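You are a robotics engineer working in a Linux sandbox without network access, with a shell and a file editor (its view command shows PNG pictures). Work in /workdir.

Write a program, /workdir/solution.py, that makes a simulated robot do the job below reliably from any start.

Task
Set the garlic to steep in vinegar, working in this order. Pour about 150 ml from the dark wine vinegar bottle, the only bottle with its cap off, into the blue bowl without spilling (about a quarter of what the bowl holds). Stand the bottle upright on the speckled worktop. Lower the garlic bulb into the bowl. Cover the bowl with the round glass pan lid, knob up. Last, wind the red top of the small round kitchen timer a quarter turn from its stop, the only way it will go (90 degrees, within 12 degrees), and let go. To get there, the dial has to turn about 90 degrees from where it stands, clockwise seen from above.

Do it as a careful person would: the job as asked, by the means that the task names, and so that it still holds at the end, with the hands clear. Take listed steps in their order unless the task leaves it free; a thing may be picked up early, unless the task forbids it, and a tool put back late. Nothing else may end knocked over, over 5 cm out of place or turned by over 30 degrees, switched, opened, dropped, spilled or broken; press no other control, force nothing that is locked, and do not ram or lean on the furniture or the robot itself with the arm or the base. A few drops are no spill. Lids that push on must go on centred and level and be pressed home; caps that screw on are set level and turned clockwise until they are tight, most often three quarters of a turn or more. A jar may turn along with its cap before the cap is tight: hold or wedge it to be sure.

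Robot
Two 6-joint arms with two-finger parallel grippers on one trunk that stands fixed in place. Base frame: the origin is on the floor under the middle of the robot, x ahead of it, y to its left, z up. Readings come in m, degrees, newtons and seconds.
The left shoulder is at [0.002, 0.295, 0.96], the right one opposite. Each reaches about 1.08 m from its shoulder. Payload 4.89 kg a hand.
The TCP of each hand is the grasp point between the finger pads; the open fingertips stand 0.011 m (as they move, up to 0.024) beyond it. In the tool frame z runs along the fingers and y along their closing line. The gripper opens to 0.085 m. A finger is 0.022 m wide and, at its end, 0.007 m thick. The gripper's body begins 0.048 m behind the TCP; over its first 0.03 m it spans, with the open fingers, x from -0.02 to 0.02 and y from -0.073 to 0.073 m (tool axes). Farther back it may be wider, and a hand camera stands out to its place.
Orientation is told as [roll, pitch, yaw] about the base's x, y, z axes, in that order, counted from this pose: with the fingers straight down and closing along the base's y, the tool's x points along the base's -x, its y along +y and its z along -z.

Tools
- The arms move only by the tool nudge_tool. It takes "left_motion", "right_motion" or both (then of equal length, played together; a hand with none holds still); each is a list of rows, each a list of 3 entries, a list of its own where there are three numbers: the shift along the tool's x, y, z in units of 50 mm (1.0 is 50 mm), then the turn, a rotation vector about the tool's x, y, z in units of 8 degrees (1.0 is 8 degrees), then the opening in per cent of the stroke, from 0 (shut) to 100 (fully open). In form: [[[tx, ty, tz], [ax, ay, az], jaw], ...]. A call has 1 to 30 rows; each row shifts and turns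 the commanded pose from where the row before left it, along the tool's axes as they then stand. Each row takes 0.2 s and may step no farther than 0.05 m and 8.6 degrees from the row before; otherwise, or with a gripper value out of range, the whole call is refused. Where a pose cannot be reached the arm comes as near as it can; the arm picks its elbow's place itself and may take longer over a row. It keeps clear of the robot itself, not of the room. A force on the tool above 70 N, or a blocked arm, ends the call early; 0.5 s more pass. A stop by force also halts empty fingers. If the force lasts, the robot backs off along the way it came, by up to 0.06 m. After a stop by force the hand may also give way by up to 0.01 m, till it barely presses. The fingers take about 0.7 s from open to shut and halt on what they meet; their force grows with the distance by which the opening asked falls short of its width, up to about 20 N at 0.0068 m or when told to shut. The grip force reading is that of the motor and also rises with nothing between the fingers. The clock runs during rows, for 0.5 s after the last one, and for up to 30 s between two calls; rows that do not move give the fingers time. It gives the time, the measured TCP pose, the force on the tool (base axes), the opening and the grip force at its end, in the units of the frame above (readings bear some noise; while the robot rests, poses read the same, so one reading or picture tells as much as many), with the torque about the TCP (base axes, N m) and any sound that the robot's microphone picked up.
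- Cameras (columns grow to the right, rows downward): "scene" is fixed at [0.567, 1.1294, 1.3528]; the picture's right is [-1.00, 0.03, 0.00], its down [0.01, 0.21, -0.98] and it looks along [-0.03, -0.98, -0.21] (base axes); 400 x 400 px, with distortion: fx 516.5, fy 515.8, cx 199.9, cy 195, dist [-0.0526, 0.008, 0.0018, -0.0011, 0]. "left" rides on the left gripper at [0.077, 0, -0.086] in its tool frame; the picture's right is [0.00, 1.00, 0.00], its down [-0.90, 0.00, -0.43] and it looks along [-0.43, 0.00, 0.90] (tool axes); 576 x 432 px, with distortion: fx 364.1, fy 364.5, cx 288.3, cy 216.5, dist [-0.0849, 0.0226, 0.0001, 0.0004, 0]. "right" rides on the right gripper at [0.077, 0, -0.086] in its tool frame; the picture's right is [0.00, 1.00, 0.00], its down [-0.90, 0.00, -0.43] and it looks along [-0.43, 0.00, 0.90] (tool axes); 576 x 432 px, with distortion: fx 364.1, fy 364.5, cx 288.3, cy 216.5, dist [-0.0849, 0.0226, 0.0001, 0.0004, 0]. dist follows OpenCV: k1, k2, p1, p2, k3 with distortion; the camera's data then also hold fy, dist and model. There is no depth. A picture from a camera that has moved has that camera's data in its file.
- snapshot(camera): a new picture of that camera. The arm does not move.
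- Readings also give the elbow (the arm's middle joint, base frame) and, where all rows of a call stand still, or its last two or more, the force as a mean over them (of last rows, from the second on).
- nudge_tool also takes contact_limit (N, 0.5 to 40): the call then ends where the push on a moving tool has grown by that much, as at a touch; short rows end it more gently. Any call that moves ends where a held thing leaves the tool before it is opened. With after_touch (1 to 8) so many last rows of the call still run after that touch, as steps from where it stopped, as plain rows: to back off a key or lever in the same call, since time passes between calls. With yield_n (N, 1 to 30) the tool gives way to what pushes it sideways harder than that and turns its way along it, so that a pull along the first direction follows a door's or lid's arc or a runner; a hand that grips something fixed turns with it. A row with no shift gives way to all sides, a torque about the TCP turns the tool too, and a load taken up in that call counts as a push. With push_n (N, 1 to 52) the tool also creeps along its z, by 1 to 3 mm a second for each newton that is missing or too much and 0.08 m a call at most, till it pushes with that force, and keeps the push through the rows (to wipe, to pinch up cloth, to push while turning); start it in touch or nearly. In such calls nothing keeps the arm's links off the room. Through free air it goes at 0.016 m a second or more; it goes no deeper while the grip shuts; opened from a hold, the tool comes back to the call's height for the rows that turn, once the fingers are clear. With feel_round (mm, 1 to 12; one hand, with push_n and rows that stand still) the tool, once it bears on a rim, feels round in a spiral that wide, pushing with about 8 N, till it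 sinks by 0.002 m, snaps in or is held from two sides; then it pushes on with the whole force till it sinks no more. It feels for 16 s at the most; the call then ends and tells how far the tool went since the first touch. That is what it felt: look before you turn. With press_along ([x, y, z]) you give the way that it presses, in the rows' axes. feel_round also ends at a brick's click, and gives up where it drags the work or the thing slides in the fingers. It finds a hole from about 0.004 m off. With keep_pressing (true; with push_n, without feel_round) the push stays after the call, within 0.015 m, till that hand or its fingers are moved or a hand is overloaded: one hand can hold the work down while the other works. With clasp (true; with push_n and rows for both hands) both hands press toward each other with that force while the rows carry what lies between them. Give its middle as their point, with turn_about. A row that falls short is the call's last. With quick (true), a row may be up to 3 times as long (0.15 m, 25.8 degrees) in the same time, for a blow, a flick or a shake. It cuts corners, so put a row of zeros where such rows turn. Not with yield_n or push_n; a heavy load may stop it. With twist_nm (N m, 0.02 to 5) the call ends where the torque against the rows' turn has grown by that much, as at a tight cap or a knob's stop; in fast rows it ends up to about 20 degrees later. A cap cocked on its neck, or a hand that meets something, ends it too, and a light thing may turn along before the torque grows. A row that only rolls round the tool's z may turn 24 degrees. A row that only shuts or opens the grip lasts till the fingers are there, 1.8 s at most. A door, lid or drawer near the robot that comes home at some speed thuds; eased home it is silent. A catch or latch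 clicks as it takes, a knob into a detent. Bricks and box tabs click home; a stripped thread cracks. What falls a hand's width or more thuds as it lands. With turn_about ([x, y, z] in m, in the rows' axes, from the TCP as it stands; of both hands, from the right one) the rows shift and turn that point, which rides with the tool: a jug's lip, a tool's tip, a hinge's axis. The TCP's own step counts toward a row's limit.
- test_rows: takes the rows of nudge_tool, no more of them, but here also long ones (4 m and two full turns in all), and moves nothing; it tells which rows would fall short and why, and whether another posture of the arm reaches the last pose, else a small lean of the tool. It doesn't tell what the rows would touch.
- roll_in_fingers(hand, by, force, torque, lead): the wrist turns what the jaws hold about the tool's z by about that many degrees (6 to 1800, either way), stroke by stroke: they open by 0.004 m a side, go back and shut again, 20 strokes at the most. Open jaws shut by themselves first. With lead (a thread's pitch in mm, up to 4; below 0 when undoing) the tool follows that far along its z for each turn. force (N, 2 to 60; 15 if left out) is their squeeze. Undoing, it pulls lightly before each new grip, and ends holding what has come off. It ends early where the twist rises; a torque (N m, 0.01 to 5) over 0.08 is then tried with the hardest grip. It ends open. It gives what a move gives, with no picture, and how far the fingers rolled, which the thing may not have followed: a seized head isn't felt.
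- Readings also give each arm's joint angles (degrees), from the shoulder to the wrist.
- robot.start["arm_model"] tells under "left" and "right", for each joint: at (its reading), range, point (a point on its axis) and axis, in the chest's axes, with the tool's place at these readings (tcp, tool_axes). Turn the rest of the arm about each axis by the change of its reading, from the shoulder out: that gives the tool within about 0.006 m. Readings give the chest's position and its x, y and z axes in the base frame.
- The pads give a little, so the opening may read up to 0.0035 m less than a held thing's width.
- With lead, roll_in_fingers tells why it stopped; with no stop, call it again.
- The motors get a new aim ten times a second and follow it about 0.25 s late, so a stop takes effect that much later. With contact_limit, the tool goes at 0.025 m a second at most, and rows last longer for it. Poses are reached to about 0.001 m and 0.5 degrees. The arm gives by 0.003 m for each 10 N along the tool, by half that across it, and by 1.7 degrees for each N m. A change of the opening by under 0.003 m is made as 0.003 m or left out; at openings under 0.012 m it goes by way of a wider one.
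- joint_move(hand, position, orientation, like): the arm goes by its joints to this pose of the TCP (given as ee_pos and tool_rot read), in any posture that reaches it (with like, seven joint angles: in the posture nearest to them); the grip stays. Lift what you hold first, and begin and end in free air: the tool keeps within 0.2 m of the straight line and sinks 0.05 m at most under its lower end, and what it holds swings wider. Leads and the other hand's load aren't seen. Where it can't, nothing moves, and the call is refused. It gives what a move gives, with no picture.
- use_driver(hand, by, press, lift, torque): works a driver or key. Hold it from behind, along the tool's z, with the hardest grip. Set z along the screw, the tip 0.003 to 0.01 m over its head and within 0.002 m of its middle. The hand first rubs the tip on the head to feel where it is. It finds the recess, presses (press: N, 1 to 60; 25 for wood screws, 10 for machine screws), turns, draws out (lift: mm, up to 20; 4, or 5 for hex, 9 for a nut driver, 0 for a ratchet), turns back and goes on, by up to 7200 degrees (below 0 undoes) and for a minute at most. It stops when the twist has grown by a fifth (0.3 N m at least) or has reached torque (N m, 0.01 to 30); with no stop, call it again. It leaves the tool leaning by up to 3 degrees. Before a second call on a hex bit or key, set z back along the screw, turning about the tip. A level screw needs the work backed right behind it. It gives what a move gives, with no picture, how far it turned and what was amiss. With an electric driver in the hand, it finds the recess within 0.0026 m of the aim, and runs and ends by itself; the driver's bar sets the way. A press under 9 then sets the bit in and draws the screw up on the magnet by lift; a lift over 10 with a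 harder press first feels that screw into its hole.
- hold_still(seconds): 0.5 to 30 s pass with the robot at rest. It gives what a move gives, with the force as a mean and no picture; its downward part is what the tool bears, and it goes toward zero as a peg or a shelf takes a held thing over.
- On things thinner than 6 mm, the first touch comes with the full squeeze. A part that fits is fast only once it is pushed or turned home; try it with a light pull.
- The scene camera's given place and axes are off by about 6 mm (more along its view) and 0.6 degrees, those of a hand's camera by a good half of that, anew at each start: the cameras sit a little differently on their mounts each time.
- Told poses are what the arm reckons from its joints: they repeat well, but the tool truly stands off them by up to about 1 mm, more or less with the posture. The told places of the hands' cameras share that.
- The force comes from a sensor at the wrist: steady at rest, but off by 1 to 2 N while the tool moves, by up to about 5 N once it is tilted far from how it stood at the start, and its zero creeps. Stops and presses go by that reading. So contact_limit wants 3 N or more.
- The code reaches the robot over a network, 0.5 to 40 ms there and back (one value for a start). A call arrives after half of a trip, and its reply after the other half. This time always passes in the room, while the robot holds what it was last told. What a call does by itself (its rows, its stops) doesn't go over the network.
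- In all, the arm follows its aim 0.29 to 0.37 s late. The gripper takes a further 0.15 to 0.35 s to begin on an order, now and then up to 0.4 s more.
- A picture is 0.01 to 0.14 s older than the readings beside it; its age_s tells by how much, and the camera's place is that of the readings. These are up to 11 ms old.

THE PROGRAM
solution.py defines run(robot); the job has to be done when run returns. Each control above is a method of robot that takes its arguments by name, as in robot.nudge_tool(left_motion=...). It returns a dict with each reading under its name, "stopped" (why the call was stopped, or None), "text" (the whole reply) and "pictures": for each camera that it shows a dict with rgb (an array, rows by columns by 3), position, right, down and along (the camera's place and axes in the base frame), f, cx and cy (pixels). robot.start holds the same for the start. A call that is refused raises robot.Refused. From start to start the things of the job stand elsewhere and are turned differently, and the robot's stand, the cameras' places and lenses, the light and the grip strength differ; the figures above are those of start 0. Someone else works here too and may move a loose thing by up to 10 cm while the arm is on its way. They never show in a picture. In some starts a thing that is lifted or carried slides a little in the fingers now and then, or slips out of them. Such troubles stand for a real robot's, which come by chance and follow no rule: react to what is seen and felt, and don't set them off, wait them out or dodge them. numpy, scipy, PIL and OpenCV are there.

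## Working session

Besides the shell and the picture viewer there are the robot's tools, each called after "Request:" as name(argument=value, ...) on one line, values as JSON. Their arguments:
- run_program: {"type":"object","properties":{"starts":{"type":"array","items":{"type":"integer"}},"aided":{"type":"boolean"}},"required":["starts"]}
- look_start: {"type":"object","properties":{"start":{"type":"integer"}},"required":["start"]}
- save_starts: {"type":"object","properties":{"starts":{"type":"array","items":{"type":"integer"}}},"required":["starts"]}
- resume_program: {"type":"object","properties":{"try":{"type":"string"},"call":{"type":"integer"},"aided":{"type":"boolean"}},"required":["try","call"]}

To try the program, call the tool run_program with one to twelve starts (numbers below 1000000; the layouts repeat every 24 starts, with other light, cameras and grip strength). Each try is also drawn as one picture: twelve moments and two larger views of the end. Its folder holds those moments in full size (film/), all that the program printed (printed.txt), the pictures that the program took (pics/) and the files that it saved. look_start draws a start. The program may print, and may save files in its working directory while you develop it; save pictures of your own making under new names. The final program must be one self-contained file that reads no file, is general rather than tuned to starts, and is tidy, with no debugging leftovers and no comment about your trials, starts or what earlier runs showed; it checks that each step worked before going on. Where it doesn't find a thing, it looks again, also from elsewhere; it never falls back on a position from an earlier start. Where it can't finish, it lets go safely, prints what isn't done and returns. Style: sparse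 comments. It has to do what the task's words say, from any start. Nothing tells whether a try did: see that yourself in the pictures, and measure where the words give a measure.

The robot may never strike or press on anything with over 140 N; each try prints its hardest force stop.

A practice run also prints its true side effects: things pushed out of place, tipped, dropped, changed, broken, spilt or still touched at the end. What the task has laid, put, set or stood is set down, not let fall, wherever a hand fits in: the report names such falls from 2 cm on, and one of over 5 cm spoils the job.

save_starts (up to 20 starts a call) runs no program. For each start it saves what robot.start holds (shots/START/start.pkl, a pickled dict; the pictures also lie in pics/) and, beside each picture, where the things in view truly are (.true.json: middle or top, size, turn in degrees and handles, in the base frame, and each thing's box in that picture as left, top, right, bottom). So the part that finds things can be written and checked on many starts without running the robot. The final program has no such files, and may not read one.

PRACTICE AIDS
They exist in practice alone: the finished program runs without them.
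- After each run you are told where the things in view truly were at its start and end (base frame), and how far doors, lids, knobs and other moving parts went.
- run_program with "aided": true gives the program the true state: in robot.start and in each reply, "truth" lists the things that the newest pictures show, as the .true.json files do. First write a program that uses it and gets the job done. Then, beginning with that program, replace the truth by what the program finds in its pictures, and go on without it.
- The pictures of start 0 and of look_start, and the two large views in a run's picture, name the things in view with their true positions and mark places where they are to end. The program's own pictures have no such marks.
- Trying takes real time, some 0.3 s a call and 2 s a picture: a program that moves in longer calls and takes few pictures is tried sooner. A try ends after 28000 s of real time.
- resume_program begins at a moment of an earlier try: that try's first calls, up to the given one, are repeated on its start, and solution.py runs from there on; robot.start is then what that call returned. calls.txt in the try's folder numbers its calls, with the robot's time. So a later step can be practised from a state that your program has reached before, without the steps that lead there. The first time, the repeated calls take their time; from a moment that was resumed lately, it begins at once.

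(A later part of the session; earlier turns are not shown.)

```bash
cd /workdir; mkdir -p dev; cat > dev/summ.py <<'E'
import json,pickle,glob,sys
for s in range(40):
    try: st=pickle.load(open(f'shots/{s}/start.pkl','rb'))
    except: continue
    T={}
    for c in ['scene','left','right']:
        for t in json.load(open(f'shots/{s}/pics/000_{c}.true.json'))['things']:
            T[t['name']]=t
    print(s, 'L',st['left_ee_pos'],st['left_tool_rot'],'R',st['right_ee_pos'],st['right_tool_rot'],'chest',st['chest position'], 'scene',st['pictures']['scene']['position'])
    for n,t in T.items():
        if 'knob' in n and 'large' not in n: continue
        if n=='mixer lid': continue
        print('    ',n,t.get('centre',t.get('top')),t.get('size'),t.get('yaw'),t.get('foot_top_z'),t.get('now'))
E
python3 dev/summ.py | head -250
```

```text
0 L [0.3656, 0.1305, 1.2748] [0.0, 0.1, 0.1] R [0.3478, -0.1723, 1.3156] [0.1, 0.0, 0.0] chest [-0.0001, -0.0001, 0.96] scene [0.567  1.1294 1.3528]
     wine vinegar bottle [0.784, 0.111, 1.071] [0.078, 0.078, 0.253] -2.0 [0.945, 1.198] None
     cereal bowl [0.56, -0.14, 0.979] [0.15, 0.148, 0.068] -90.0 [0.945, 1.013] None
     corner worktop [0.68, -0.24, 0.945] [0.76, 0.56] -90.0 None None
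     garlic bulb [0.69, 0.128, 0.973] [0.054, 0.051, 0.056] -85.0 [0.945, 1.001] None
     saucepan lid [0.5, 0.04, 0.974] [0.18, 0.18, 0.058] -90.0 [0.945, 1.003] None
     dial [0.422, -0.262, 0.993] None None None 0.0
     kitchen timer [0.422, -0.262, 0.962] [0.062, 0.062, 0.034] -165.0 [0.945, 0.979] None
     back large ring knob [0.39, 0.195, 0.872] None None None 0.0
     mixer jug [0.668, -0.37, 1.129] [0.188, 0.236, 0.199] -90.0 [1.03, 1.229] None
1 L [0.3663, 0.1271, 1.323] [-0.2, -0.1, 0.1] R [0.387, -0.275, 1.2964] [0.0, 0.1, -0.1] chest [0.0001, -0.0001, 0.9601] scene [0.8161 1.0807 1.5552]
     wine vinegar bottle [0.759, 0.11, 1.071] [0.078, 0.078, 0.253] -88.0 [0.945, 1.198] None
     cereal bowl [0.56, -0.14, 0.979] [0.15, 0.148, 0.068] -90.0 [0.945, 1.013] None
     corner worktop [0.68, -0.24, 0.945] [0.76, 0.56] -90.0 None None
     garlic bulb [0.657, 0.054, 0.973] [0.054, 0.051, 0.056] 155.0 [0.945, 1.001] None
     saucepan lid [0.486, 0.07, 0.974] [0.18, 0.18, 0.058] -160.0 [0.945, 1.003] None
     dial [0.423, -0.326, 0.993] None None None 0.0
     kitchen timer [0.423, -0.326, 0.962] [0.062, 0.062, 0.034] -25.0 [0.945, 0.979] None
     mixer jug [0.667, -0.37, 1.129] [0.188, 0.236, 0.199] -90.0 [1.03, 1.229] None
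     mixer dial [0.529, -0.43, 0.989] None None None 0.0
     jug mixer plug [0.47, -0.628, 1.1] [0.036, 0.04, 0.043] 180.0 [1.08, 1.12] None
     jug mixer [0.694, -0.37, 1.101] [0.25, 0.315, 0.312] -90.0 [0.945, 1.257] None
2 L [0.3827, 0.0657, 1.2911] [0.0, 0.0, 0.0] R [0.4946, -0.2642, 1.2486] [0.0, 0.0, 0.0] chest [-0.0001, -0.0, 0.96] scene [0.4061 0.7245 1.4016]
     wine vinegar bottle [0.804, 0.11, 1.071] [0.078, 0.078, 0.253] -159.0 [0.945, 1.198] None
     cereal bowl [0.541, -0.128, 0.979] [0.15, 0.148, 0.068] 13.0 [0.945, 1.013] None
     corner worktop [0.68, -0.24, 0.945] [0.76, 0.56] -90.0 None None
     garlic bulb [0.704, 0.075, 0.973] [0.054, 0.051, 0.056] 65.0 [0.945, 1.001] None
     saucepan lid [0.564, 0.069, 0.974] [0.18, 0.18, 0.058] 91.0 [0.945, 1.003] None
     dial [0.481, -0.457, 0.993] None None None 0.0
     mixer jug [0.667, -0.37, 1.129] [0.188, 0.236, 0.199] -90.0 [1.03, 1.229] None
     mixer dial [0.529, -0.43, 0.989] None None None 0.0
     jug mixer [0.694, -0.37, 1.101] [0.25, 0.315, 0.312] -90.0 [0.945, 1.257] None
     kitchen timer [0.481, -0.457, 0.962] [0.062, 0.062, 0.034] -172.0 [0.945, 0.979] None
     bicarbonate lid [0.728, -0.05, 1.061] [0.075, 0.073, 0.011] -162.0 [1.055, 1.066] None
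     soy sauce bottle cap [0.835, -0.185, 1.112] [0.032, 0.031, 0.016] -161.0 [1.104, 1.12] None
     wine vinegar bottle cap [0.72, -0.18, 0.954] [0.032, 0.031, 0.019] -90.0 [0.945, 0.964] None
     jug mixer plug [0.47, -0.628, 1.1] [0.036, 0.04, 0.043] 180.0 [1.08, 1.12] None
     olive oil bottle cap [0.846, -0.095, 1.218] [0.037, 0.036, 0.03] -98.0 [1.203, 1.233] None
3 L [0.5279, 0.627, 1.2536] [0.0, 0.0, 0.0] R [0.3389, -0.189, 1.3188] [0.1, 0.0, 0.0] chest [0.0001, 0.0001, 0.9599] scene [0.859  1.0821 1.5748]
     wine vinegar bottle [0.804, 0.11, 1.071] [0.078, 0.078, 0.253] -159.0 [0.945, 1.198] None
     cereal bowl [0.485, -0.145, 0.979] [0.15, 0.148, 0.068] 4.0 [0.945, 1.013] None
     corner worktop [0.68, -0.24, 0.945] [0.76, 0.56] -90.0 None None
     garlic bulb [0.762, 0.025, 0.973] [0.054, 0.051, 0.056] -90.0 [0.945, 1.001] None
     saucepan lid [0.5, 0.04, 0.974] [0.18, 0.18, 0.058] -90.0 [0.945, 1.003] None
     dial [0.443, -0.424, 0.993] None None None 0.0
     mixer jug [0.668, -0.37, 1.129] [0.188, 0.236, 0.199] -90.0 [1.03, 1.229] None
     kitchen timer [0.443, -0.424, 0.962] [0.062, 0.062, 0.034] -179.0 [0.945, 0.979] None
4 L [0.3889, 0.5796, 1.2571] [0.0, 0.0, 0.0] R [0.4035, -0.2494, 1.2698] [0.0, 0.0, -0.1] chest [0.0001, 0.0, 0.96] scene [0.7746 1.0908 1.4742]
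     wine vinegar bottle [0.804, 0.11, 1.071] [0.078, 0.078, 0.253] -159.0 [0.945, 1.198] None
     cereal bowl [0.56, -0.14, 0.979] [0.15, 0.148, 0.068] -90.0 [0.945, 1.013] None
     corner worktop [0.68, -0.24, 0.945] [0.76, 0.56] -90.0 None None
     garlic bulb [0.709, 0.118, 0.973] [0.054, 0.051, 0.056] 5.0 [0.945, 1.001] None
     saucepan lid [0.545, 0.063, 0.974] [0.18, 0.18, 0.058] 69.0 [0.945, 1.003] None
     dial [0.451, -0.305, 0.993] None None None 0.0
     kitchen timer [0.451, -0.305, 0.962] [0.062, 0.062, 0.034] -49.0 [0.945, 0.979] None
     mixer jug [0.667, -0.37, 1.129] [0.188, 0.236, 0.199] -90.0 [1.03, 1.229] None
     mixer dial [0.529, -0.43, 0.989] None None None 0.0
     front large ring knob [0.39, 0.54, 0.872] None None None 0.0
     jug mixer plug [0.47, -0.628, 1.1] [0.036, 0.04, 0.043] 180.0 [1.08, 1.12] None
     jug mixer [0.694, -0.37, 1.101] [0.25, 0.315, 0.312] -90.0 [0.945, 1.257] None
     bicarbonate lid [0.728, -0.05, 1.061] [0.075, 0.073, 0.011] -162.0 [1.055, 1.066] None
     wine vinegar bottle cap [0.72, -0.18, 0.954] [0.032, 0.031, 0.019] -90.0 [0.945, 0.964] None
5 L [0.4482, 0.1533, 1.2243] [-0.2, -0.2, -0.1] R [0.4403, -0.3472, 1.2637] [0.0, 0.0, 0.0] chest [-0.0, 0.0002, 0.9601] scene [-0.0345  0.5876  1.3474]
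     wine vinegar bottle [0.72, 0.119, 1.071] [0.078, 0.078, 0.253] 18.0 [0.945, 1.198] None
     cereal bowl [0.56, -0.14, 0.979] [0.15, 0.148, 0.068] -90.0 [0.945, 1.013] None
     garlic bulb [0.762, 0.025, 0.973] [0.054, 0.051, 0.056] -90.0 [0.945, 1.001] None
     saucepan lid [0.477, 0.051, 0.974] [0.18, 0.18, 0.058] 172.0 [0.945, 1.003] None
     dial [0.417, -0.38, 0.993] None None None 0.0
     mixer jug [0.668, -0.37, 1.129] [0.188, 0.236, 0.199] -90.0 [1.03, 1.229] None
     mixer dial [0.529, -0.43, 0.989] None None None 0.0
     kitchen timer [0.417, -0.38, 0.962] [0.062, 0.062, 0.034] 50.0 [0.945, 0.979] None
     jug mixer plug [0.47, -0.628, 1.1] [0.036, 0.04, 0.043] -180.0 [1.08, 1.12] None
     back large ring knob [0.39, 0.195, 0.872] None None None 0.0
     jug mixer [0.694, -0.37, 1.101] [0.25, 0.315, 0.312] -90.0 [0.945, 1.257] None
     bicarbonate lid [0.728, -0.05, 1.061] [0.075, 0.073, 0.011] -162.0 [1.055, 1.066] None
     jug mixer cord [0.523, -0.584, 0.972] None None None None
     walnut oil bottle cap [0.822, 0.01, 1.195] [0.032, 0.031, 0.028] -134.0 [1.181, 1.209] None
6 L [0.3806, 0.0769, 1.2981] [0.0, 0.0, 0.0] R [0.3975, -0.2591, 1.2977] [0.0, 0.0, 0.0] chest [-0.0001, -0.0002, 0.96] scene [-0.0715  0.9305  1.4299]
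     wine vinegar bottle [0.804, 0.11, 1.071] [0.078, 0.078, 0.253] -159.0 [0.945, 1.198] None
     cereal bowl [0.571, -0.143, 0.979] [0.15, 0.148, 0.068] 12.0 [0.945, 1.013] None
     garlic bulb [0.762, 0.025, 0.973] [0.054, 0.051, 0.056] -90.0 [0.945, 1.001] None
     saucepan lid [0.467, 0.063, 0.974] [0.18, 0.18, 0.058] -171.0 [0.945, 1.003] None
     dial [0.49, -0.305, 0.993] None None None 0.0
     mixer jug [0.668, -0.37, 1.129] [0.188, 0.236, 0.199] -90.0 [1.03, 1.229] None
     kitchen timer [0.49, -0.305, 0.962] [0.062, 0.062, 0.034] -177.0 [0.945, 0.979] None
     mixer dial [0.529, -0.43, 0.989] None None None 0.0
     jug mixer plug [0.47, -0.628, 1.1] [0.036, 0.04, 0.043] -180.0 [1.08, 1.12] None
     jug mixer [0.694, -0.37, 1.101] [0.25, 0.315, 0.312] -90.0 [0.945, 1.257] None
     bicarbonate lid [0.728, -0.05, 1.061] [0.075, 0.073, 0.011] -162.0 [1.055, 1.066] None
     back large ring knob [0.39, 0.195, 0.872] None None None 0.0
7 L [0.5226, 0.6376, 1.2611] [-0.4, 0.1, -0.2] R [0.4905, -0.2715, 1.2498] [0.0, 0.0, 0.0] chest [-0.0, -0.0001, 0.9601] scene [0.446  1.1619 1.4577]
     wine vinegar bottle [0.804, 0.11, 1.071] [0.078, 0.078, 0.253] -159.0 [0.945, 1.198] None
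     cereal bowl [0.516, -0.149, 0.979] [0.15, 0.148, 0.068] -96.0 [0.945, 1.013] None
     garlic bulb [0.659, 0.062, 0.973] [0.054, 0.051, 0.056] -10.0 [0.945, 1.001] None
     saucepan lid [0.5, 0.04, 0.974] [0.18, 0.18, 0.058] -90.0 [0.945, 1.003] None
     dial [0.439, -0.333, 0.993] None None None 0.0
     mixer jug [0.667, -0.37, 1.129] [0.188, 0.236, 0.199] -90.0 [1.03, 1.229] None
     kitchen timer [0.439, -0.333, 0.962] [0.062, 0.062, 0.034] 54.0 [0.945, 0.979] None
     mixer dial [0.529, -0.43, 0.989] None None None 0.0
     jug mixer [0.694, -0.37, 1.101] [0.25, 0.315, 0.312] -90.0 [0.945, 1.257] None
     bicarbonate lid [0.728, -0.05, 1.061] [0.075, 0.073, 0.011] -162.0 [1.055, 1.066] None
     jug mixer plug [0.47, -0.628, 1.1] [0.036, 0.04, 0.043] 180.0 [1.08, 1.12] None
     soy sauce bottle cap [0.835, -0.185, 1.112] [0.032, 0.031, 0.016] -161.0 [1.104, 1.12] None
     wine vinegar bottle cap [0.72, -0.18, 0.954] [0.032, 0.031, 0.019] -90.0 [0.945, 0.964] None
     olive oil bottle cap [0.846, -0.095, 1.218] [0.037, 0.036, 0.03] -98.0 [1.203, 1.233] None
     bicarbonate tub [0.728, -0.05, 1.004] [0.068, 0.068, 0.118] -162.0 [0.945, 1.063] None
8 L [0.3961, 0.5627, 1.2243] [0.0, 0.0, 0.0] R [0.369, -0.2977, 1.3108] [0.0, 0.0, 0.0] chest [-0.0, 0.0, 0.96] scene [0.2227 1.0487 1.4778]
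     wine vinegar bottle [0.752, 0.117, 1.071] [0.078, 0.078, 0.253] -93.0 [0.945, 1.198] None
     cereal bowl [0.538, -0.148, 0.979] [0.15, 0.148, 0.068] -7.0 [0.945, 1.013] None
     garlic bulb [0.762, 0.025, 0.973] [0.054, 0.051, 0.056] -90.0 [0.945, 1.001] None
     saucepan lid [0.513, 0.07, 0.974] [0.18, 0.18, 0.058] -64.0 [0.945, 1.003] None
     dial [0.412, -0.437, 0.993] None None None 0.0
     front large ring knob [0.39, 0.54, 0.872] None None None 0.0
     mixer jug [0.668, -0.37, 1.129] [0.188, 0.236, 0.199] -90.0 [1.03, 1.229] None
     kitchen timer [0.412, -0.437, 0.962] [0.062, 0.062, 0.034] 74.0 [0.945, 0.979] None
     mixer dial [0.529, -0.43, 0.989] None None None 0.0
     jug mixer plug [0.47, -0.628, 1.1] [0.036, 0.04, 0.043] -180.0 [1.08, 1.12] None
9 L [0.4528, 0.142, 1.2242] [0.0, 0.0, 0.0] R [0.443, -0.3432, 1.2776] [0.0, 0.0, 0.0] chest [0.0001, -0.0001, 0.9601] scene [0.2127 1.0701 1.3252]
     wine vinegar bottle [0.779, 0.115, 1.071] [0.078, 0.078, 0.253] 95.0 [0.945, 1.198] None
     cereal bowl [0.56, -0.14, 0.979] [0.15, 0.148, 0.068] -90.0 [0.945, 1.013] None
     corner worktop [0.68, -0.24, 0.945] [0.76, 0.56] -90.0 None None
     garlic bulb [0.762, 0.025, 0.973] [0.054, 0.051, 0.056] -90.0 [0.945, 1.001] None
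     saucepan lid [0.492, 0.062, 0.974] [0.18, 0.18, 0.058] 76.0 [0.945, 1.003] None
     dial [0.479, -0.396, 0.993] None None None 0.0
     mixer jug [0.668, -0.37, 1.129] [0.188, 0.236, 0.199] -90.0 [1.03, 1.229] None
     mixer dial [0.529, -0.43, 0.989] None None None 0.0
     kitchen timer [0.479, -0.396, 0.962] [0.062, 0.062, 0.034] 179.0 [0.945, 0.979] None
     jug mixer plug [0.47, -0.628, 1.1] [0.036, 0.04, 0.043] -180.0 [1.08, 1.12] None
     back large ring knob [0.39, 0.195, 0.872] None None None 0.0
     bicarbonate lid [0.728, -0.05, 1.061] [0.075, 0.073, 0.011] -162.0 [1.055, 1.066] None
     jug mixer [0.694, -0.37, 1.101] [0.25, 0.315, 0.312] -90.0 [0.945, 1.257] None
     walnut oil bottle cap [0.822, 0.01, 1.195] [0.032, 0.031, 0.028] -134.0 [1.181, 1.209] None
10 L [0.3808, 0.0744, 1.2238] [0.0, 0.0, 0.0] R [0.3206, -0.2186, 1.3342] [0.0, 0.1, 0.0] chest [0.0, 0.0001, 0.9601] scene [0.7848 0.7097 1.3999]
     wine vinegar bottle [0.854, 0.06, 1.071] [0.078, 0.078, 0.253] -159.0 [0.945, 1.198] None
     cereal bowl [0.64, -0.201, 0.979] [0.15, 0.148, 0.068] 2.0 [0.945, 1.013] None
     corner worktop [0.73, -0.29, 0.945] [0.76, 0.56] -90.0 None None
     garlic bulb [0.721, -0.012, 0.973] [0.054, 0.051, 0.056] 75.0 [0.945, 1.001] None
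     saucepan lid [0.562, 0.013, 0.974] [0.18, 0.18, 0.058] -78.0 [0.945, 1.003] None
     dial [0.477, -0.331, 0.993] None None None 0.0
     back large ring knob [0.44, 0.145, 0.872] None None None 0.0
     kitchen timer [0.477, -0.331, 0.962] [0.062, 0.062, 0.034] 170.0 [0.945, 0.979] None
11 L [0.368, 0.123, 1.2754] [0.0, 0.1, 0.0] R [0.3365, -0.1921, 1.31] [0.2, 0.2, 0.1] chest [0.0001, -0.0003, 0.9599] scene [0.8222 1.0995 1.485 ]
     wine vinegar bottle [0.804, 0.11, 1.071] [0.078, 0.078, 0.253] -159.0 [0.945, 1.198] None
     cereal bowl [0.56, -0.14, 0.979] [0.15, 0.148, 0.068] -90.0 [0.945, 1.013] None
     corner worktop [0.68, -0.24, 0.945] [0.76, 0.56] -90.0 None None
     garlic bulb [0.762, 0.025, 0.973] [0.054, 0.051, 0.056] -90.0 [0.945, 1.001] None
     saucepan lid [0.531, 0.068, 0.974] [0.18, 0.18, 0.058] -160.0 [0.945, 1.003] None
     dial [0.416, -0.419, 0.993] None None None 0.0
     back large ring knob [0.39, 0.195, 0.872] None None None 0.0
     kitchen timer [0.416, -0.419, 0.962] [0.062, 0.062, 0.034] 111.0 [0.945, 0.979] None
     mixer jug [0.668, -0.37, 1.129] [0.188, 0.236, 0.199] -90.0 [1.03, 1.229] None
     mixer dial [0.529, -0.43, 0.989] None None None 0.0
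12 L [0.3891, 0.5764, 1.2239] [0.0, 0.0, 0.0] R [0.3411, -0.1848, 1.3419] [0.0, 0.1, 0.0] chest [-0.0001, -0.0001, 0.9598] scene [0.582  1.1297 1.4301]
     wine vinegar bottle [0.669, 0.09, 1.071] [0.078, 0.078, 0.253] -153.0 [0.945, 1.198] None
     cereal bowl [0.56, -0.14, 0.979] [0.15, 0.148, 0.068] -90.0 [0.945, 1.013] None
     corner worktop [0.68, -0.24, 0.945] [0.76, 0.56] -90.0 None None
     garlic bulb [0.762, 0.025, 0.973] [0.054, 0.051, 0.056] -90.0 [0.945, 1.001] None
     saucepan lid [0.5, 0.04, 0.974] [0.18, 0.18, 0.058] -90.0 [0.945, 1.003] None
     dial [0.423, -0.215, 0.993] None None None 0.0
     front large ring knob [0.39, 0.54, 0.872] None None None 0.0
     kitchen timer [0.423, -0.215, 0.962] [0.062, 0.062, 0.034] 117.0 [0.945, 0.979] None
     mixer jug [0.667, -0.37, 1.129] [0.188, 0.236, 0.199] -90.0 [1.03, 1.229] None
13 L [0.3861, 0.5791, 1.255] [0.0, 0.0, 0.1] R [0.3386, -0.1897, 1.3069] [0.1, 0.0, 0.0] chest [-0.0, 0.0, 0.96] scene [0.5542 1.0809 1.52  ]
     wine vinegar bottle [0.804, 0.11, 1.071] [0.078, 0.078, 0.253] -159.0 [0.945, 1.198] None
     cereal bowl [0.56, -0.14, 0.979] [0.15, 0.148, 0.068] -90.0 [0.945, 1.013] None
     corner worktop [0.68, -0.24, 0.945] [0.76, 0.56] -90.0 None None
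     garlic bulb [0.671, 0.083, 0.973] [0.054, 0.051, 0.056] -173.0 [0.945, 1.001] None
     saucepan lid [0.5, 0.04, 0.974] [0.18, 0.18, 0.058] -90.0 [0.945, 1.003] None
     dial [0.488, -0.292, 0.993] None None None 0.0
     front large ring knob [0.39, 0.54, 0.872] None None None 0.0
     kitchen timer [0.488, -0.292, 0.962] [0.062, 0.062, 0.034] -98.0 [0.945, 0.979] None
     mixer jug [0.668, -0.37, 1.129] [0.188, 0.236, 0.199] -90.0 [1.03, 1.229] None
     mixer dial [0.529, -0.43, 0.989] None None None 0.0
14 L [0.525, 0.619, 1.2241] [0.0, 0.0, 0.0] R [0.3986, -0.2568, 1.2746] [0.0, -0.1, 0.0] chest [-0.0001, -0.0, 0.96] scene [0.6896 1.1638 1.3789]
     wine vinegar bottle [0.804, 0.06, 1.071] [0.078, 0.078, 0.253] -159.0 [0.945, 1.198] None
     cereal bowl [0.56, -0.19, 0.979] [0.15, 0.148, 0.068] -90.0 [0.945, 1.013] None
     corner worktop [0.68, -0.29, 0.945] [0.76, 0.56] -90.0 None None
     garlic bulb [0.698, 0.047, 0.973] [0.054, 0.051, 0.056] -156.0 [0.945, 1.001] None
     saucepan lid [0.49, -0.004, 0.974] [0.18, 0.18, 0.058] -175.0 [0.945, 1.003] None
     dial [0.426, -0.331, 0.993] None None None 0.0
     kitchen timer [0.426, -0.331, 0.962] [0.062, 0.062, 0.034] -27.0 [0.945, 0.979] None
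     mixer jug [0.667, -0.42, 1.129] [0.188, 0.236, 0.199] -90.0 [1.03, 1.229] None
     mixer dial [0.529, -0.48, 0.989] None None None 0.0
     bicarbonate lid [0.728, -0.1, 1.061] [0.075, 0.073, 0.011] -162.0 [1.055, 1.066] None
     jug mixer [0.694, -0.42, 1.101] [0.25, 0.315, 0.312] -90.0 [0.945, 1.257] None
15 L [0.3599, 0.1445, 1.2769] [0.0, 0.0, 0.0] R [0.3417, -0.1843, 1.3101] [0.3, 0.0, 0.0] chest [0.0001, 0.0, 0.9599] scene [0.6264 0.7677 1.3859]
     wine vinegar bottle [0.877, 0.118, 1.071] [0.078, 0.078, 0.253] 180.0 [0.945, 1.198] None
     cereal bowl [0.66, -0.14, 0.979] [0.15, 0.148, 0.068] -90.0 [0.945, 1.013] None
     corner worktop [0.78, -0.24, 0.945] [0.76, 0.56] -90.0 None None
     garlic bulb [0.792, 0.114, 0.973] [0.054, 0.051, 0.056] 75.0 [0.945, 1.001] None
     saucepan lid [0.578, 0.058, 0.974] [0.18, 0.18, 0.058] 85.0 [0.945, 1.003] None
     dial [0.514, -0.24, 0.993] None None None 0.0
     kitchen timer [0.514, -0.24, 0.962] [0.062, 0.062, 0.034] -11.0 [0.945, 0.979] None
     back large ring knob [0.49, 0.195, 0.872] None None None 0.0
16 L [0.3926, 0.5741, 1.2244] [0.0, 0.0, 0.3] R [0.3382, -0.1908, 1.313] [0.0, 0.0, -0.1] chest [-0.0001, -0.0, 0.9601] scene [0.8112 1.0648 1.5551]
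     wine vinegar bottle [0.87, 0.114, 1.071] [0.078, 0.078, 0.253] -97.0 [0.945, 1.198] None
     cereal bowl [0.685, -0.143, 0.979] [0.15, 0.148, 0.068] -88.0 [0.945, 1.013] None
     corner worktop [0.78, -0.24, 0.945] [0.76, 0.56] -90.0 None None
     garlic bulb [0.739, 0.002, 0.973] [0.054, 0.051, 0.056] -176.0 [0.945, 1.001] None
     saucepan lid [0.6, 0.04, 0.974] [0.18, 0.18, 0.058] -90.0 [0.945, 1.003] None
     dial [0.558, -0.378, 0.993] None None None 0.0
     front large ring knob [0.49, 0.54, 0.872] None None None 0.0
17 L [0.3839, 0.5835, 1.2237] [0.0, 0.1, 0.1] R [0.3466, -0.1745, 1.3287] [0.1, 0.0, 0.0] chest [0.0001, 0.0001, 0.9599] scene [0.5112 1.116  1.48  ]
     wine vinegar bottle [0.804, 0.11, 1.071] [0.078, 0.078, 0.253] -159.0 [0.945, 1.198] None
     cereal bowl [0.56, -0.14, 0.979] [0.15, 0.148, 0.068] -90.0 [0.945, 1.013] None
     corner worktop [0.68, -0.24, 0.945] [0.76, 0.56] -90.0 None None
     garlic bulb [0.65, 0.082, 0.973] [0.054, 0.051, 0.056] -58.0 [0.945, 1.001] None
     saucepan lid [0.5, 0.068, 0.974] [0.18, 0.18, 0.058] 87.0 [0.945, 1.003] None
     dial [0.427, -0.239, 0.993] None None None 0.0
     front large ring knob [0.39, 0.54, 0.872] None None None 0.0
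     kitchen timer [0.427, -0.239, 0.962] [0.062, 0.062, 0.034] -20.0 [0.945, 0.979] None
     mixer jug [0.668, -0.37, 1.129] [0.188, 0.236, 0.199] -90.0 [1.03, 1.229] None
18 L [0.4312, 0.5331, 1.2238] [0.0, 0.0, 0.0] R [0.3609, -0.3079, 1.3459] [0.0, 0.0, 0.0] chest [0.0002, 0.0, 0.9598] scene [0.7036 1.035  1.5528]
     wine vinegar bottle [0.762, 0.116, 1.071] [0.078, 0.078, 0.253] -81.0 [0.945, 1.198] None
     cereal bowl [0.471, -0.146, 0.979] [0.15, 0.148, 0.068] 0.0 [0.945, 1.013] None
     corner worktop [0.68, -0.24, 0.945] [0.76, 0.56] -90.0 None None
     garlic bulb [0.63, -0.118, 0.973] [0.054, 0.051, 0.056] -162.0 [0.945, 1.001] None
     saucepan lid [0.503, 0.068, 0.974] [0.18, 0.18, 0.058] -172.0 [0.945, 1.003] None
     dial [0.463, -0.426, 0.993] None None None 0.0
     front large ring knob [0.39, 0.54, 0.872] None None None 0.0
     mixer jug [0.667, -0.37, 1.129] [0.188, 0.236, 0.199] -90.0 [1.03, 1.229] None
     jug mixer plug [0.47, -0.628, 1.1] [0.036, 0.04, 0.043] 180.0 [1.08, 1.12] None
     mixer dial [0.529, -0.43, 0.989] None None None 0.0
     kitchen timer [0.463, -0.426, 0.962] [0.062, 0.062, 0.034] 147.0 [0.945, 0.979] None
19 L [0.5208, 0.6234, 1.258] [0.0, 0.0, 0.0] R [0.3688, -0.2981, 1.3202] [-0.1, 0.1, 0.0] chest [-0.0001, -0.0, 0.9598] scene [0.1715 1.077  1.4799]
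     wine vinegar bottle [0.782, 0.066, 1.071] [0.078, 0.078, 0.253] -7.0 [0.945, 1.198] None
     cereal bowl [0.56, -0.19, 0.979] [0.15, 0.148, 0.068] -90.0 [0.945, 1.013] None
     corner worktop [0.68, -0.29, 0.945] [0.76, 0.56] -90.0 None None
     garlic bulb [0.67, 0.033, 0.973] [0.054, 0.051, 0.056] 134.0 [0.945, 1.001] None
     saucepan lid [0.5, -0.01, 0.974] [0.18, 0.18, 0.058] -90.0 [0.945, 1.003] None
     dial [0.43, -0.282, 0.993] None None None 0.0
     kitchen timer [0.43, -0.282, 0.962] [0.062, 0.062, 0.034] 110.0 [0.945, 0.979] None
     mixer jug [0.668, -0.42, 1.129] [0.188, 0.236, 0.199] -90.0 [1.03, 1.229] None
     mixer dial [0.529, -0.48, 0.989] None None None 0.0
     front large ring knob [0.39, 0.49, 0.872] None None None 0.0
     jug mixer plug [0.47, -0.678, 1.1] [0.036, 0.04, 0.043] -180.0 [1.08, 1.12] None
20 L [0.3852, 0.5815, 1.2474] [0.0, 0.0, 0.0] R [0.4062, -0.2445, 1.292] [0.0, 0.0, 0.1] chest [-0.0001, -0.0001, 0.9601] scene [0.8202 1.1168 1.3635]
     wine vinegar bottle [0.804, 0.11, 1.071] [0.078, 0.078, 0.253] -159.0 [0.945, 1.198] None
     cereal bowl [0.514, -0.13, 0.979] [0.15, 0.148, 0.068] -3.0 [0.945, 1.013] None
     corner worktop [0.68, -0.24, 0.945] [0.76, 0.56] -90.0 None None
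     garlic bulb [0.64, 0.099, 0.973] [0.054, 0.051, 0.056] 47.0 [0.945, 1.001] None
     saucepan lid [0.469, 0.058, 0.974] [0.18, 0.18, 0.058] 91.0 [0.945, 1.003] None
     dial [0.421, -0.284, 0.993] None None None 0.0
     kitchen timer [0.421, -0.284, 0.962] [0.062, 0.062, 0.034] -100.0 [0.945, 0.979] None
     mixer jug [0.668, -0.37, 1.129] [0.188, 0.236, 0.199] -90.0 [1.03, 1.229] None
     mixer dial [0.529, -0.43, 0.989] None None None 0.0
     front large ring knob [0.39, 0.54, 0.872] None None None 0.0
     jug mixer plug [0.47, -0.628, 1.1] [0.036, 0.04, 0.043] -180.0 [1.08, 1.12] None
     jug mixer [0.694, -0.37, 1.101] [0.25, 0.315, 0.312] -90.0 [0.945, 1.257] None
     bicarbonate lid [0.728, -0.05, 1.061] [0.075, 0.073, 0.011] -162.0 [1.055, 1.066] NoneTraceback (most recent call last):
  File "/workdir/dev/summ.py", line 13, in <module>
    print('    ',n,t.get('centre',t.get('top')),t.get('size'),t.get('yaw'),t.get('foot_top_z'),t.get('now'))
    ~~~~~^^^^^^^^^^^^^^^^^^^^^^^^^^^^^^^^^^^^^^^^^^^^^^^^^^^^^^^^^^^^^^^^^^^^^^^^^^^^^^^^^^^^^^^^^^^^^^^^^^^
BrokenPipeError: [Errno 32] Broken pipe
```

```bash
cd /workdir; cat > dev/summ2.py <<'E'
import json,pickle,glob,sys
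import numpy as np
for s in range(28):
    st=pickle.load(open(f'shots/{s}/start.pkl','rb'))
    T={}
    for c in ['scene','left','right']:
        for t in json.load(open(f'shots/{s}/pics/000_{c}.true.json'))['things']:
            T[t['name']]=t
    off=None
    if 'corner worktop' in T: off=np.array(T['corner worktop']['top'][:2])-[0.68,-0.24]
    elif 'mixer jug' in T: off=np.round(np.array(T['mixer jug']['centre'][:2])-[0.668,-0.37],2)
    f=lambda n: ('%.3f,%6.3f'%tuple(np.array(T[n]['centre'][:2])-off)) if n in T else '-'
    print('%2d'%s,np.round(off,2),'bot',f('wine vinegar bottle'),'bowl',f('cereal bowl'),'gar',f('garlic bulb'),'lid',f('saucepan lid'),'tim',f('kitchen timer'), 'cap',f('wine vinegar bottle cap'),'bic',f('bicarbonate lid'), 'wal',f('walnut oil bottle cap'))
E
python3 dev/summ2.py; python3 - <<'E'
from PIL import Image
import numpy as np
ims=[Image.open(f'/workdir/shots/{s}/pics/000_scene.png').convert('RGB') for s in range(12)]
W=Image.new('RGB',(1600,1200))
for i,im in enumerate(ims): W.paste(im,((i%4)*400,(i//4)*400))
W.save('/workdir/dev/m.png')
E
```

```text
 0 [0. 0.] bot 0.784, 0.111 bowl 0.560,-0.140 gar 0.690, 0.128 lid 0.500, 0.040 tim 0.422,-0.262 cap - bic - wal -
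 1 [0. 0.] bot 0.759, 0.110 bowl 0.560,-0.140 gar 0.657, 0.054 lid 0.486, 0.070 tim 0.423,-0.326 cap - bic - wal -
 2 [0. 0.] bot 0.804, 0.110 bowl 0.541,-0.128 gar 0.704, 0.075 lid 0.564, 0.069 tim 0.481,-0.457 cap 0.720,-0.180 bic 0.728,-0.050 wal -
 3 [0. 0.] bot 0.804, 0.110 bowl 0.485,-0.145 gar 0.762, 0.025 lid 0.500, 0.040 tim 0.443,-0.424 cap - bic - wal -
 4 [0. 0.] bot 0.804, 0.110 bowl 0.560,-0.140 gar 0.709, 0.118 lid 0.545, 0.063 tim 0.451,-0.305 cap 0.720,-0.180 bic 0.728,-0.050 wal -
 5 [0. 0.] bot 0.720, 0.119 bowl 0.560,-0.140 gar 0.762, 0.025 lid 0.477, 0.051 tim 0.417,-0.380 cap - bic 0.728,-0.050 wal 0.822, 0.010
 6 [0. 0.] bot 0.804, 0.110 bowl 0.571,-0.143 gar 0.762, 0.025 lid 0.467, 0.063 tim 0.490,-0.305 cap - bic 0.728,-0.050 wal -
 7 [-0.  0.] bot 0.804, 0.110 bowl 0.516,-0.149 gar 0.659, 0.062 lid 0.500, 0.040 tim 0.439,-0.333 cap 0.720,-0.180 bic 0.728,-0.050 wal -
 8 [0. 0.] bot 0.752, 0.117 bowl 0.538,-0.148 gar 0.762, 0.025 lid 0.513, 0.070 tim 0.412,-0.437 cap - bic - wal -
 9 [0. 0.] bot 0.779, 0.115 bowl 0.560,-0.140 gar 0.762, 0.025 lid 0.492, 0.062 tim 0.479,-0.396 cap - bic 0.728,-0.050 wal 0.822, 0.010
10 [ 0.05 -0.05] bot 0.804, 0.110 bowl 0.590,-0.151 gar 0.671, 0.038 lid 0.512, 0.063 tim 0.427,-0.281 cap - bic - wal -
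11 [0. 0.] bot 0.804, 0.110 bowl 0.560,-0.140 gar 0.762, 0.025 lid 0.531, 0.068 tim 0.416,-0.419 cap - bic - wal -
12 [0. 0.] bot 0.669, 0.090 bowl 0.560,-0.140 gar 0.762, 0.025 lid 0.500, 0.040 tim 0.423,-0.215 cap - bic - wal -
13 [0. 0.] bot 0.804, 0.110 bowl 0.560,-0.140 gar 0.671, 0.083 lid 0.500, 0.040 tim 0.488,-0.292 cap - bic - wal -
14 [ 0.   -0.05] bot 0.804, 0.110 bowl 0.560,-0.140 gar 0.698, 0.097 lid 0.490, 0.046 tim 0.426,-0.281 cap - bic 0.728,-0.050 wal -
15 [0.1 0. ] bot 0.777, 0.118 bowl 0.560,-0.140 gar 0.692, 0.114 lid 0.478, 0.058 tim 0.414,-0.240 cap - bic - wal -
16 [0.1 0. ] bot 0.770, 0.114 bowl 0.585,-0.143 gar 0.639, 0.002 lid 0.500, 0.040 tim - cap - bic - wal -
17 [0. 0.] bot 0.804, 0.110 bowl 0.560,-0.140 gar 0.650, 0.082 lid 0.500, 0.068 tim 0.427,-0.239 cap - bic - wal -
18 [0. 0.] bot 0.762, 0.116 bowl 0.471,-0.146 gar 0.630,-0.118 lid 0.503, 0.068 tim 0.463,-0.426 cap - bic - wal -
19 [ 0.   -0.05] bot 0.782, 0.116 bowl 0.560,-0.140 gar 0.670, 0.083 lid 0.500, 0.040 tim 0.430,-0.232 cap - bic - wal -
20 [0. 0.] bot 0.804, 0.110 bowl 0.514,-0.130 gar 0.640, 0.099 lid 0.469, 0.058 tim 0.421,-0.284 cap - bic 0.728,-0.050 wal -
21 [0.05 0.  ] bot 0.804, 0.110 bowl 0.511,-0.134 gar 0.762, 0.025 lid 0.517, 0.071 tim 0.463,-0.362 cap - bic - wal -
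22 [0. 0.] bot 0.804, 0.110 bowl 0.560,-0.140 gar 0.701, 0.090 lid 0.488, 0.071 tim 0.416,-0.247 cap - bic 0.728,-0.050 wal 0.822, 0.010
23 [ 0.   -0.05] bot 0.743, 0.118 bowl 0.560,-0.140 gar 0.651, 0.061 lid 0.500, 0.040 tim 0.431,-0.295 cap - bic - wal -
24 [0. 0.] bot 0.784, 0.111 bowl 0.560,-0.140 gar 0.690, 0.128 lid 0.500, 0.040 tim 0.422,-0.262 cap - bic 0.728,-0.050 wal 0.822, 0.010
25 [0. 0.] bot 0.759, 0.110 bowl 0.560,-0.140 gar 0.657, 0.054 lid 0.486, 0.070 tim 0.423,-0.326 cap - bic - wal -
26 [0. 0.] bot 0.804, 0.110 bowl 0.541,-0.128 gar 0.704, 0.075 lid 0.564, 0.069 tim - cap - bic - wal -
27 [0. 0.] bot 0.804, 0.110 bowl 0.485,-0.145 gar 0.762, 0.025 lid 0.500, 0.040 tim 0.443,-0.424 cap - bic - wal -
```

View /workdir/dev/m.png

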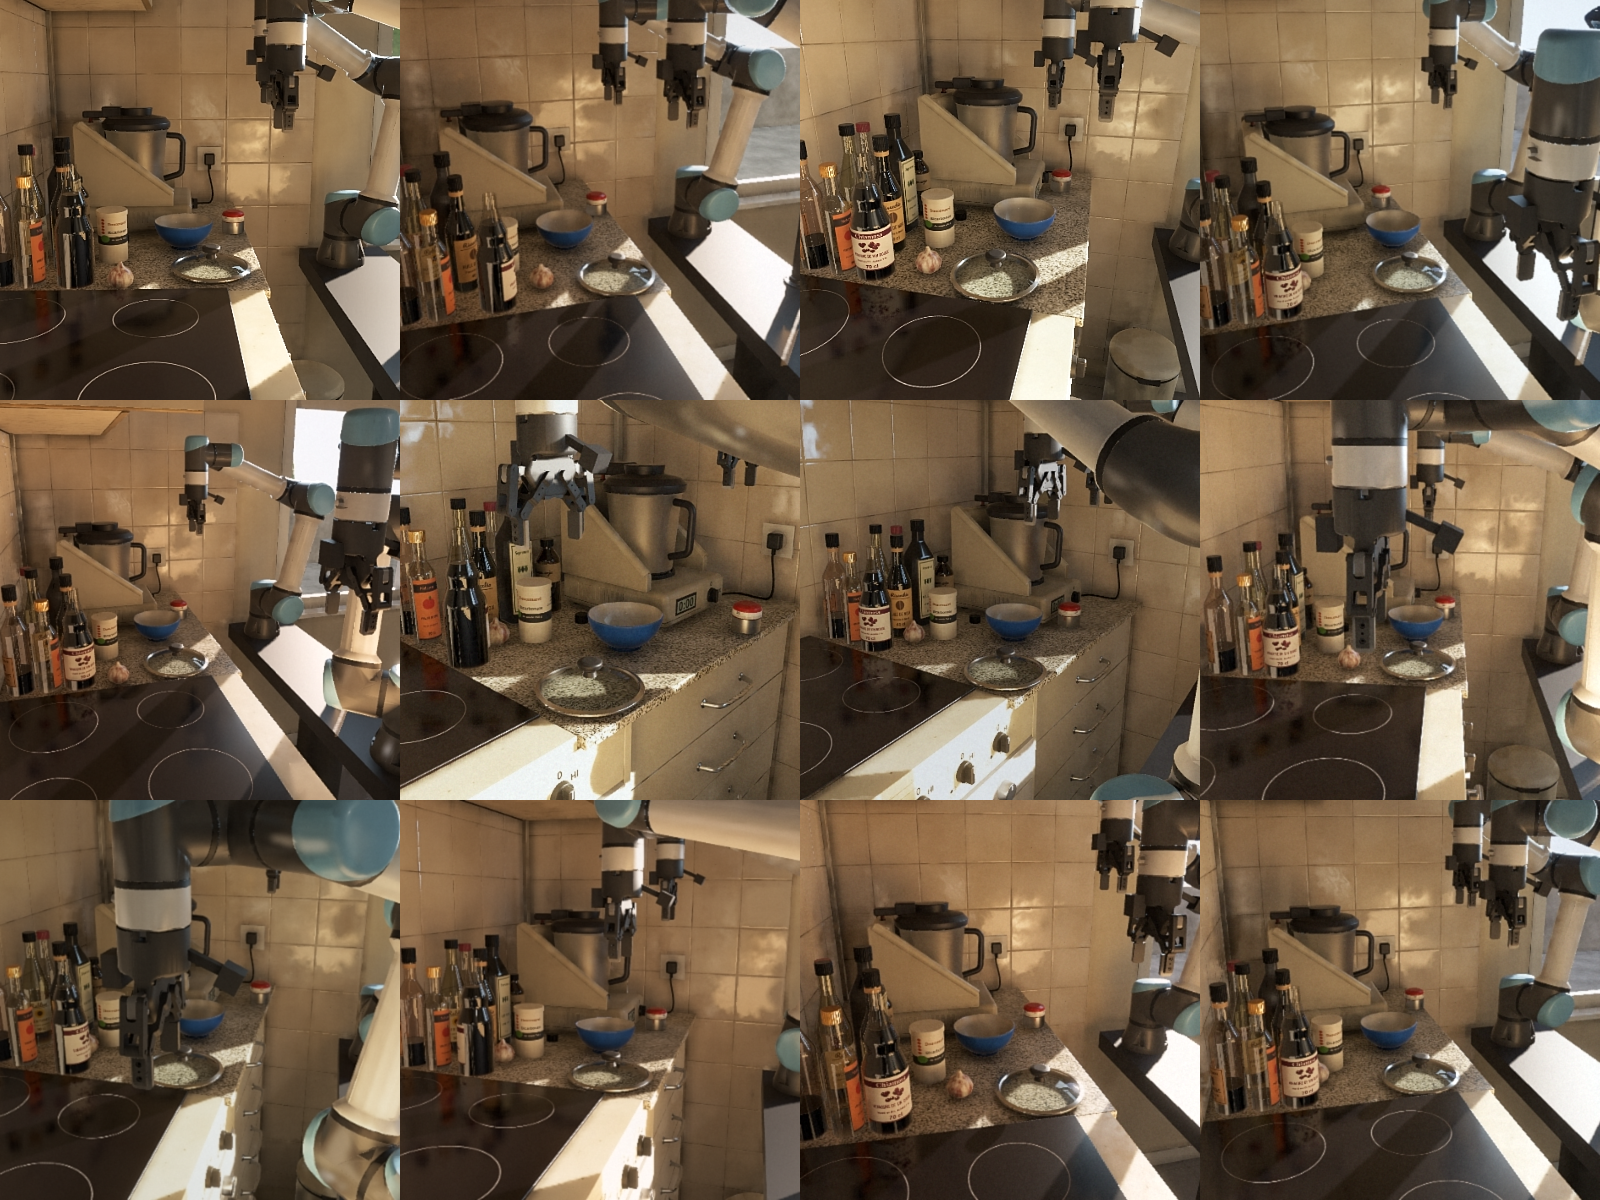

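```bash
cd /workdir; python3 - <<'E'
from PIL import Image
import numpy as np
L=[(s,c) for s in [2,5,9,10] for c in ['right','left']]+[(18,'right')]
W=Image.new('RGB',(576*3,432*3))
for i,(s,c) in enumerate(L): W.paste(Image.open(f'/workdir/shots/{s}/pics/000_{c}.png').convert('RGB'),((i%3)*576,(i//3)*432))
W.save('/workdir/dev/m.png')
im=Image.open('/workdir/shots/2/pics/000_scene.png').convert('RGB').crop((0,80,300,320)).resize((1500,1200),Image.LANCZOS); im.save('/workdir/dev/m2.png')
E
```

```text
(no output)
```

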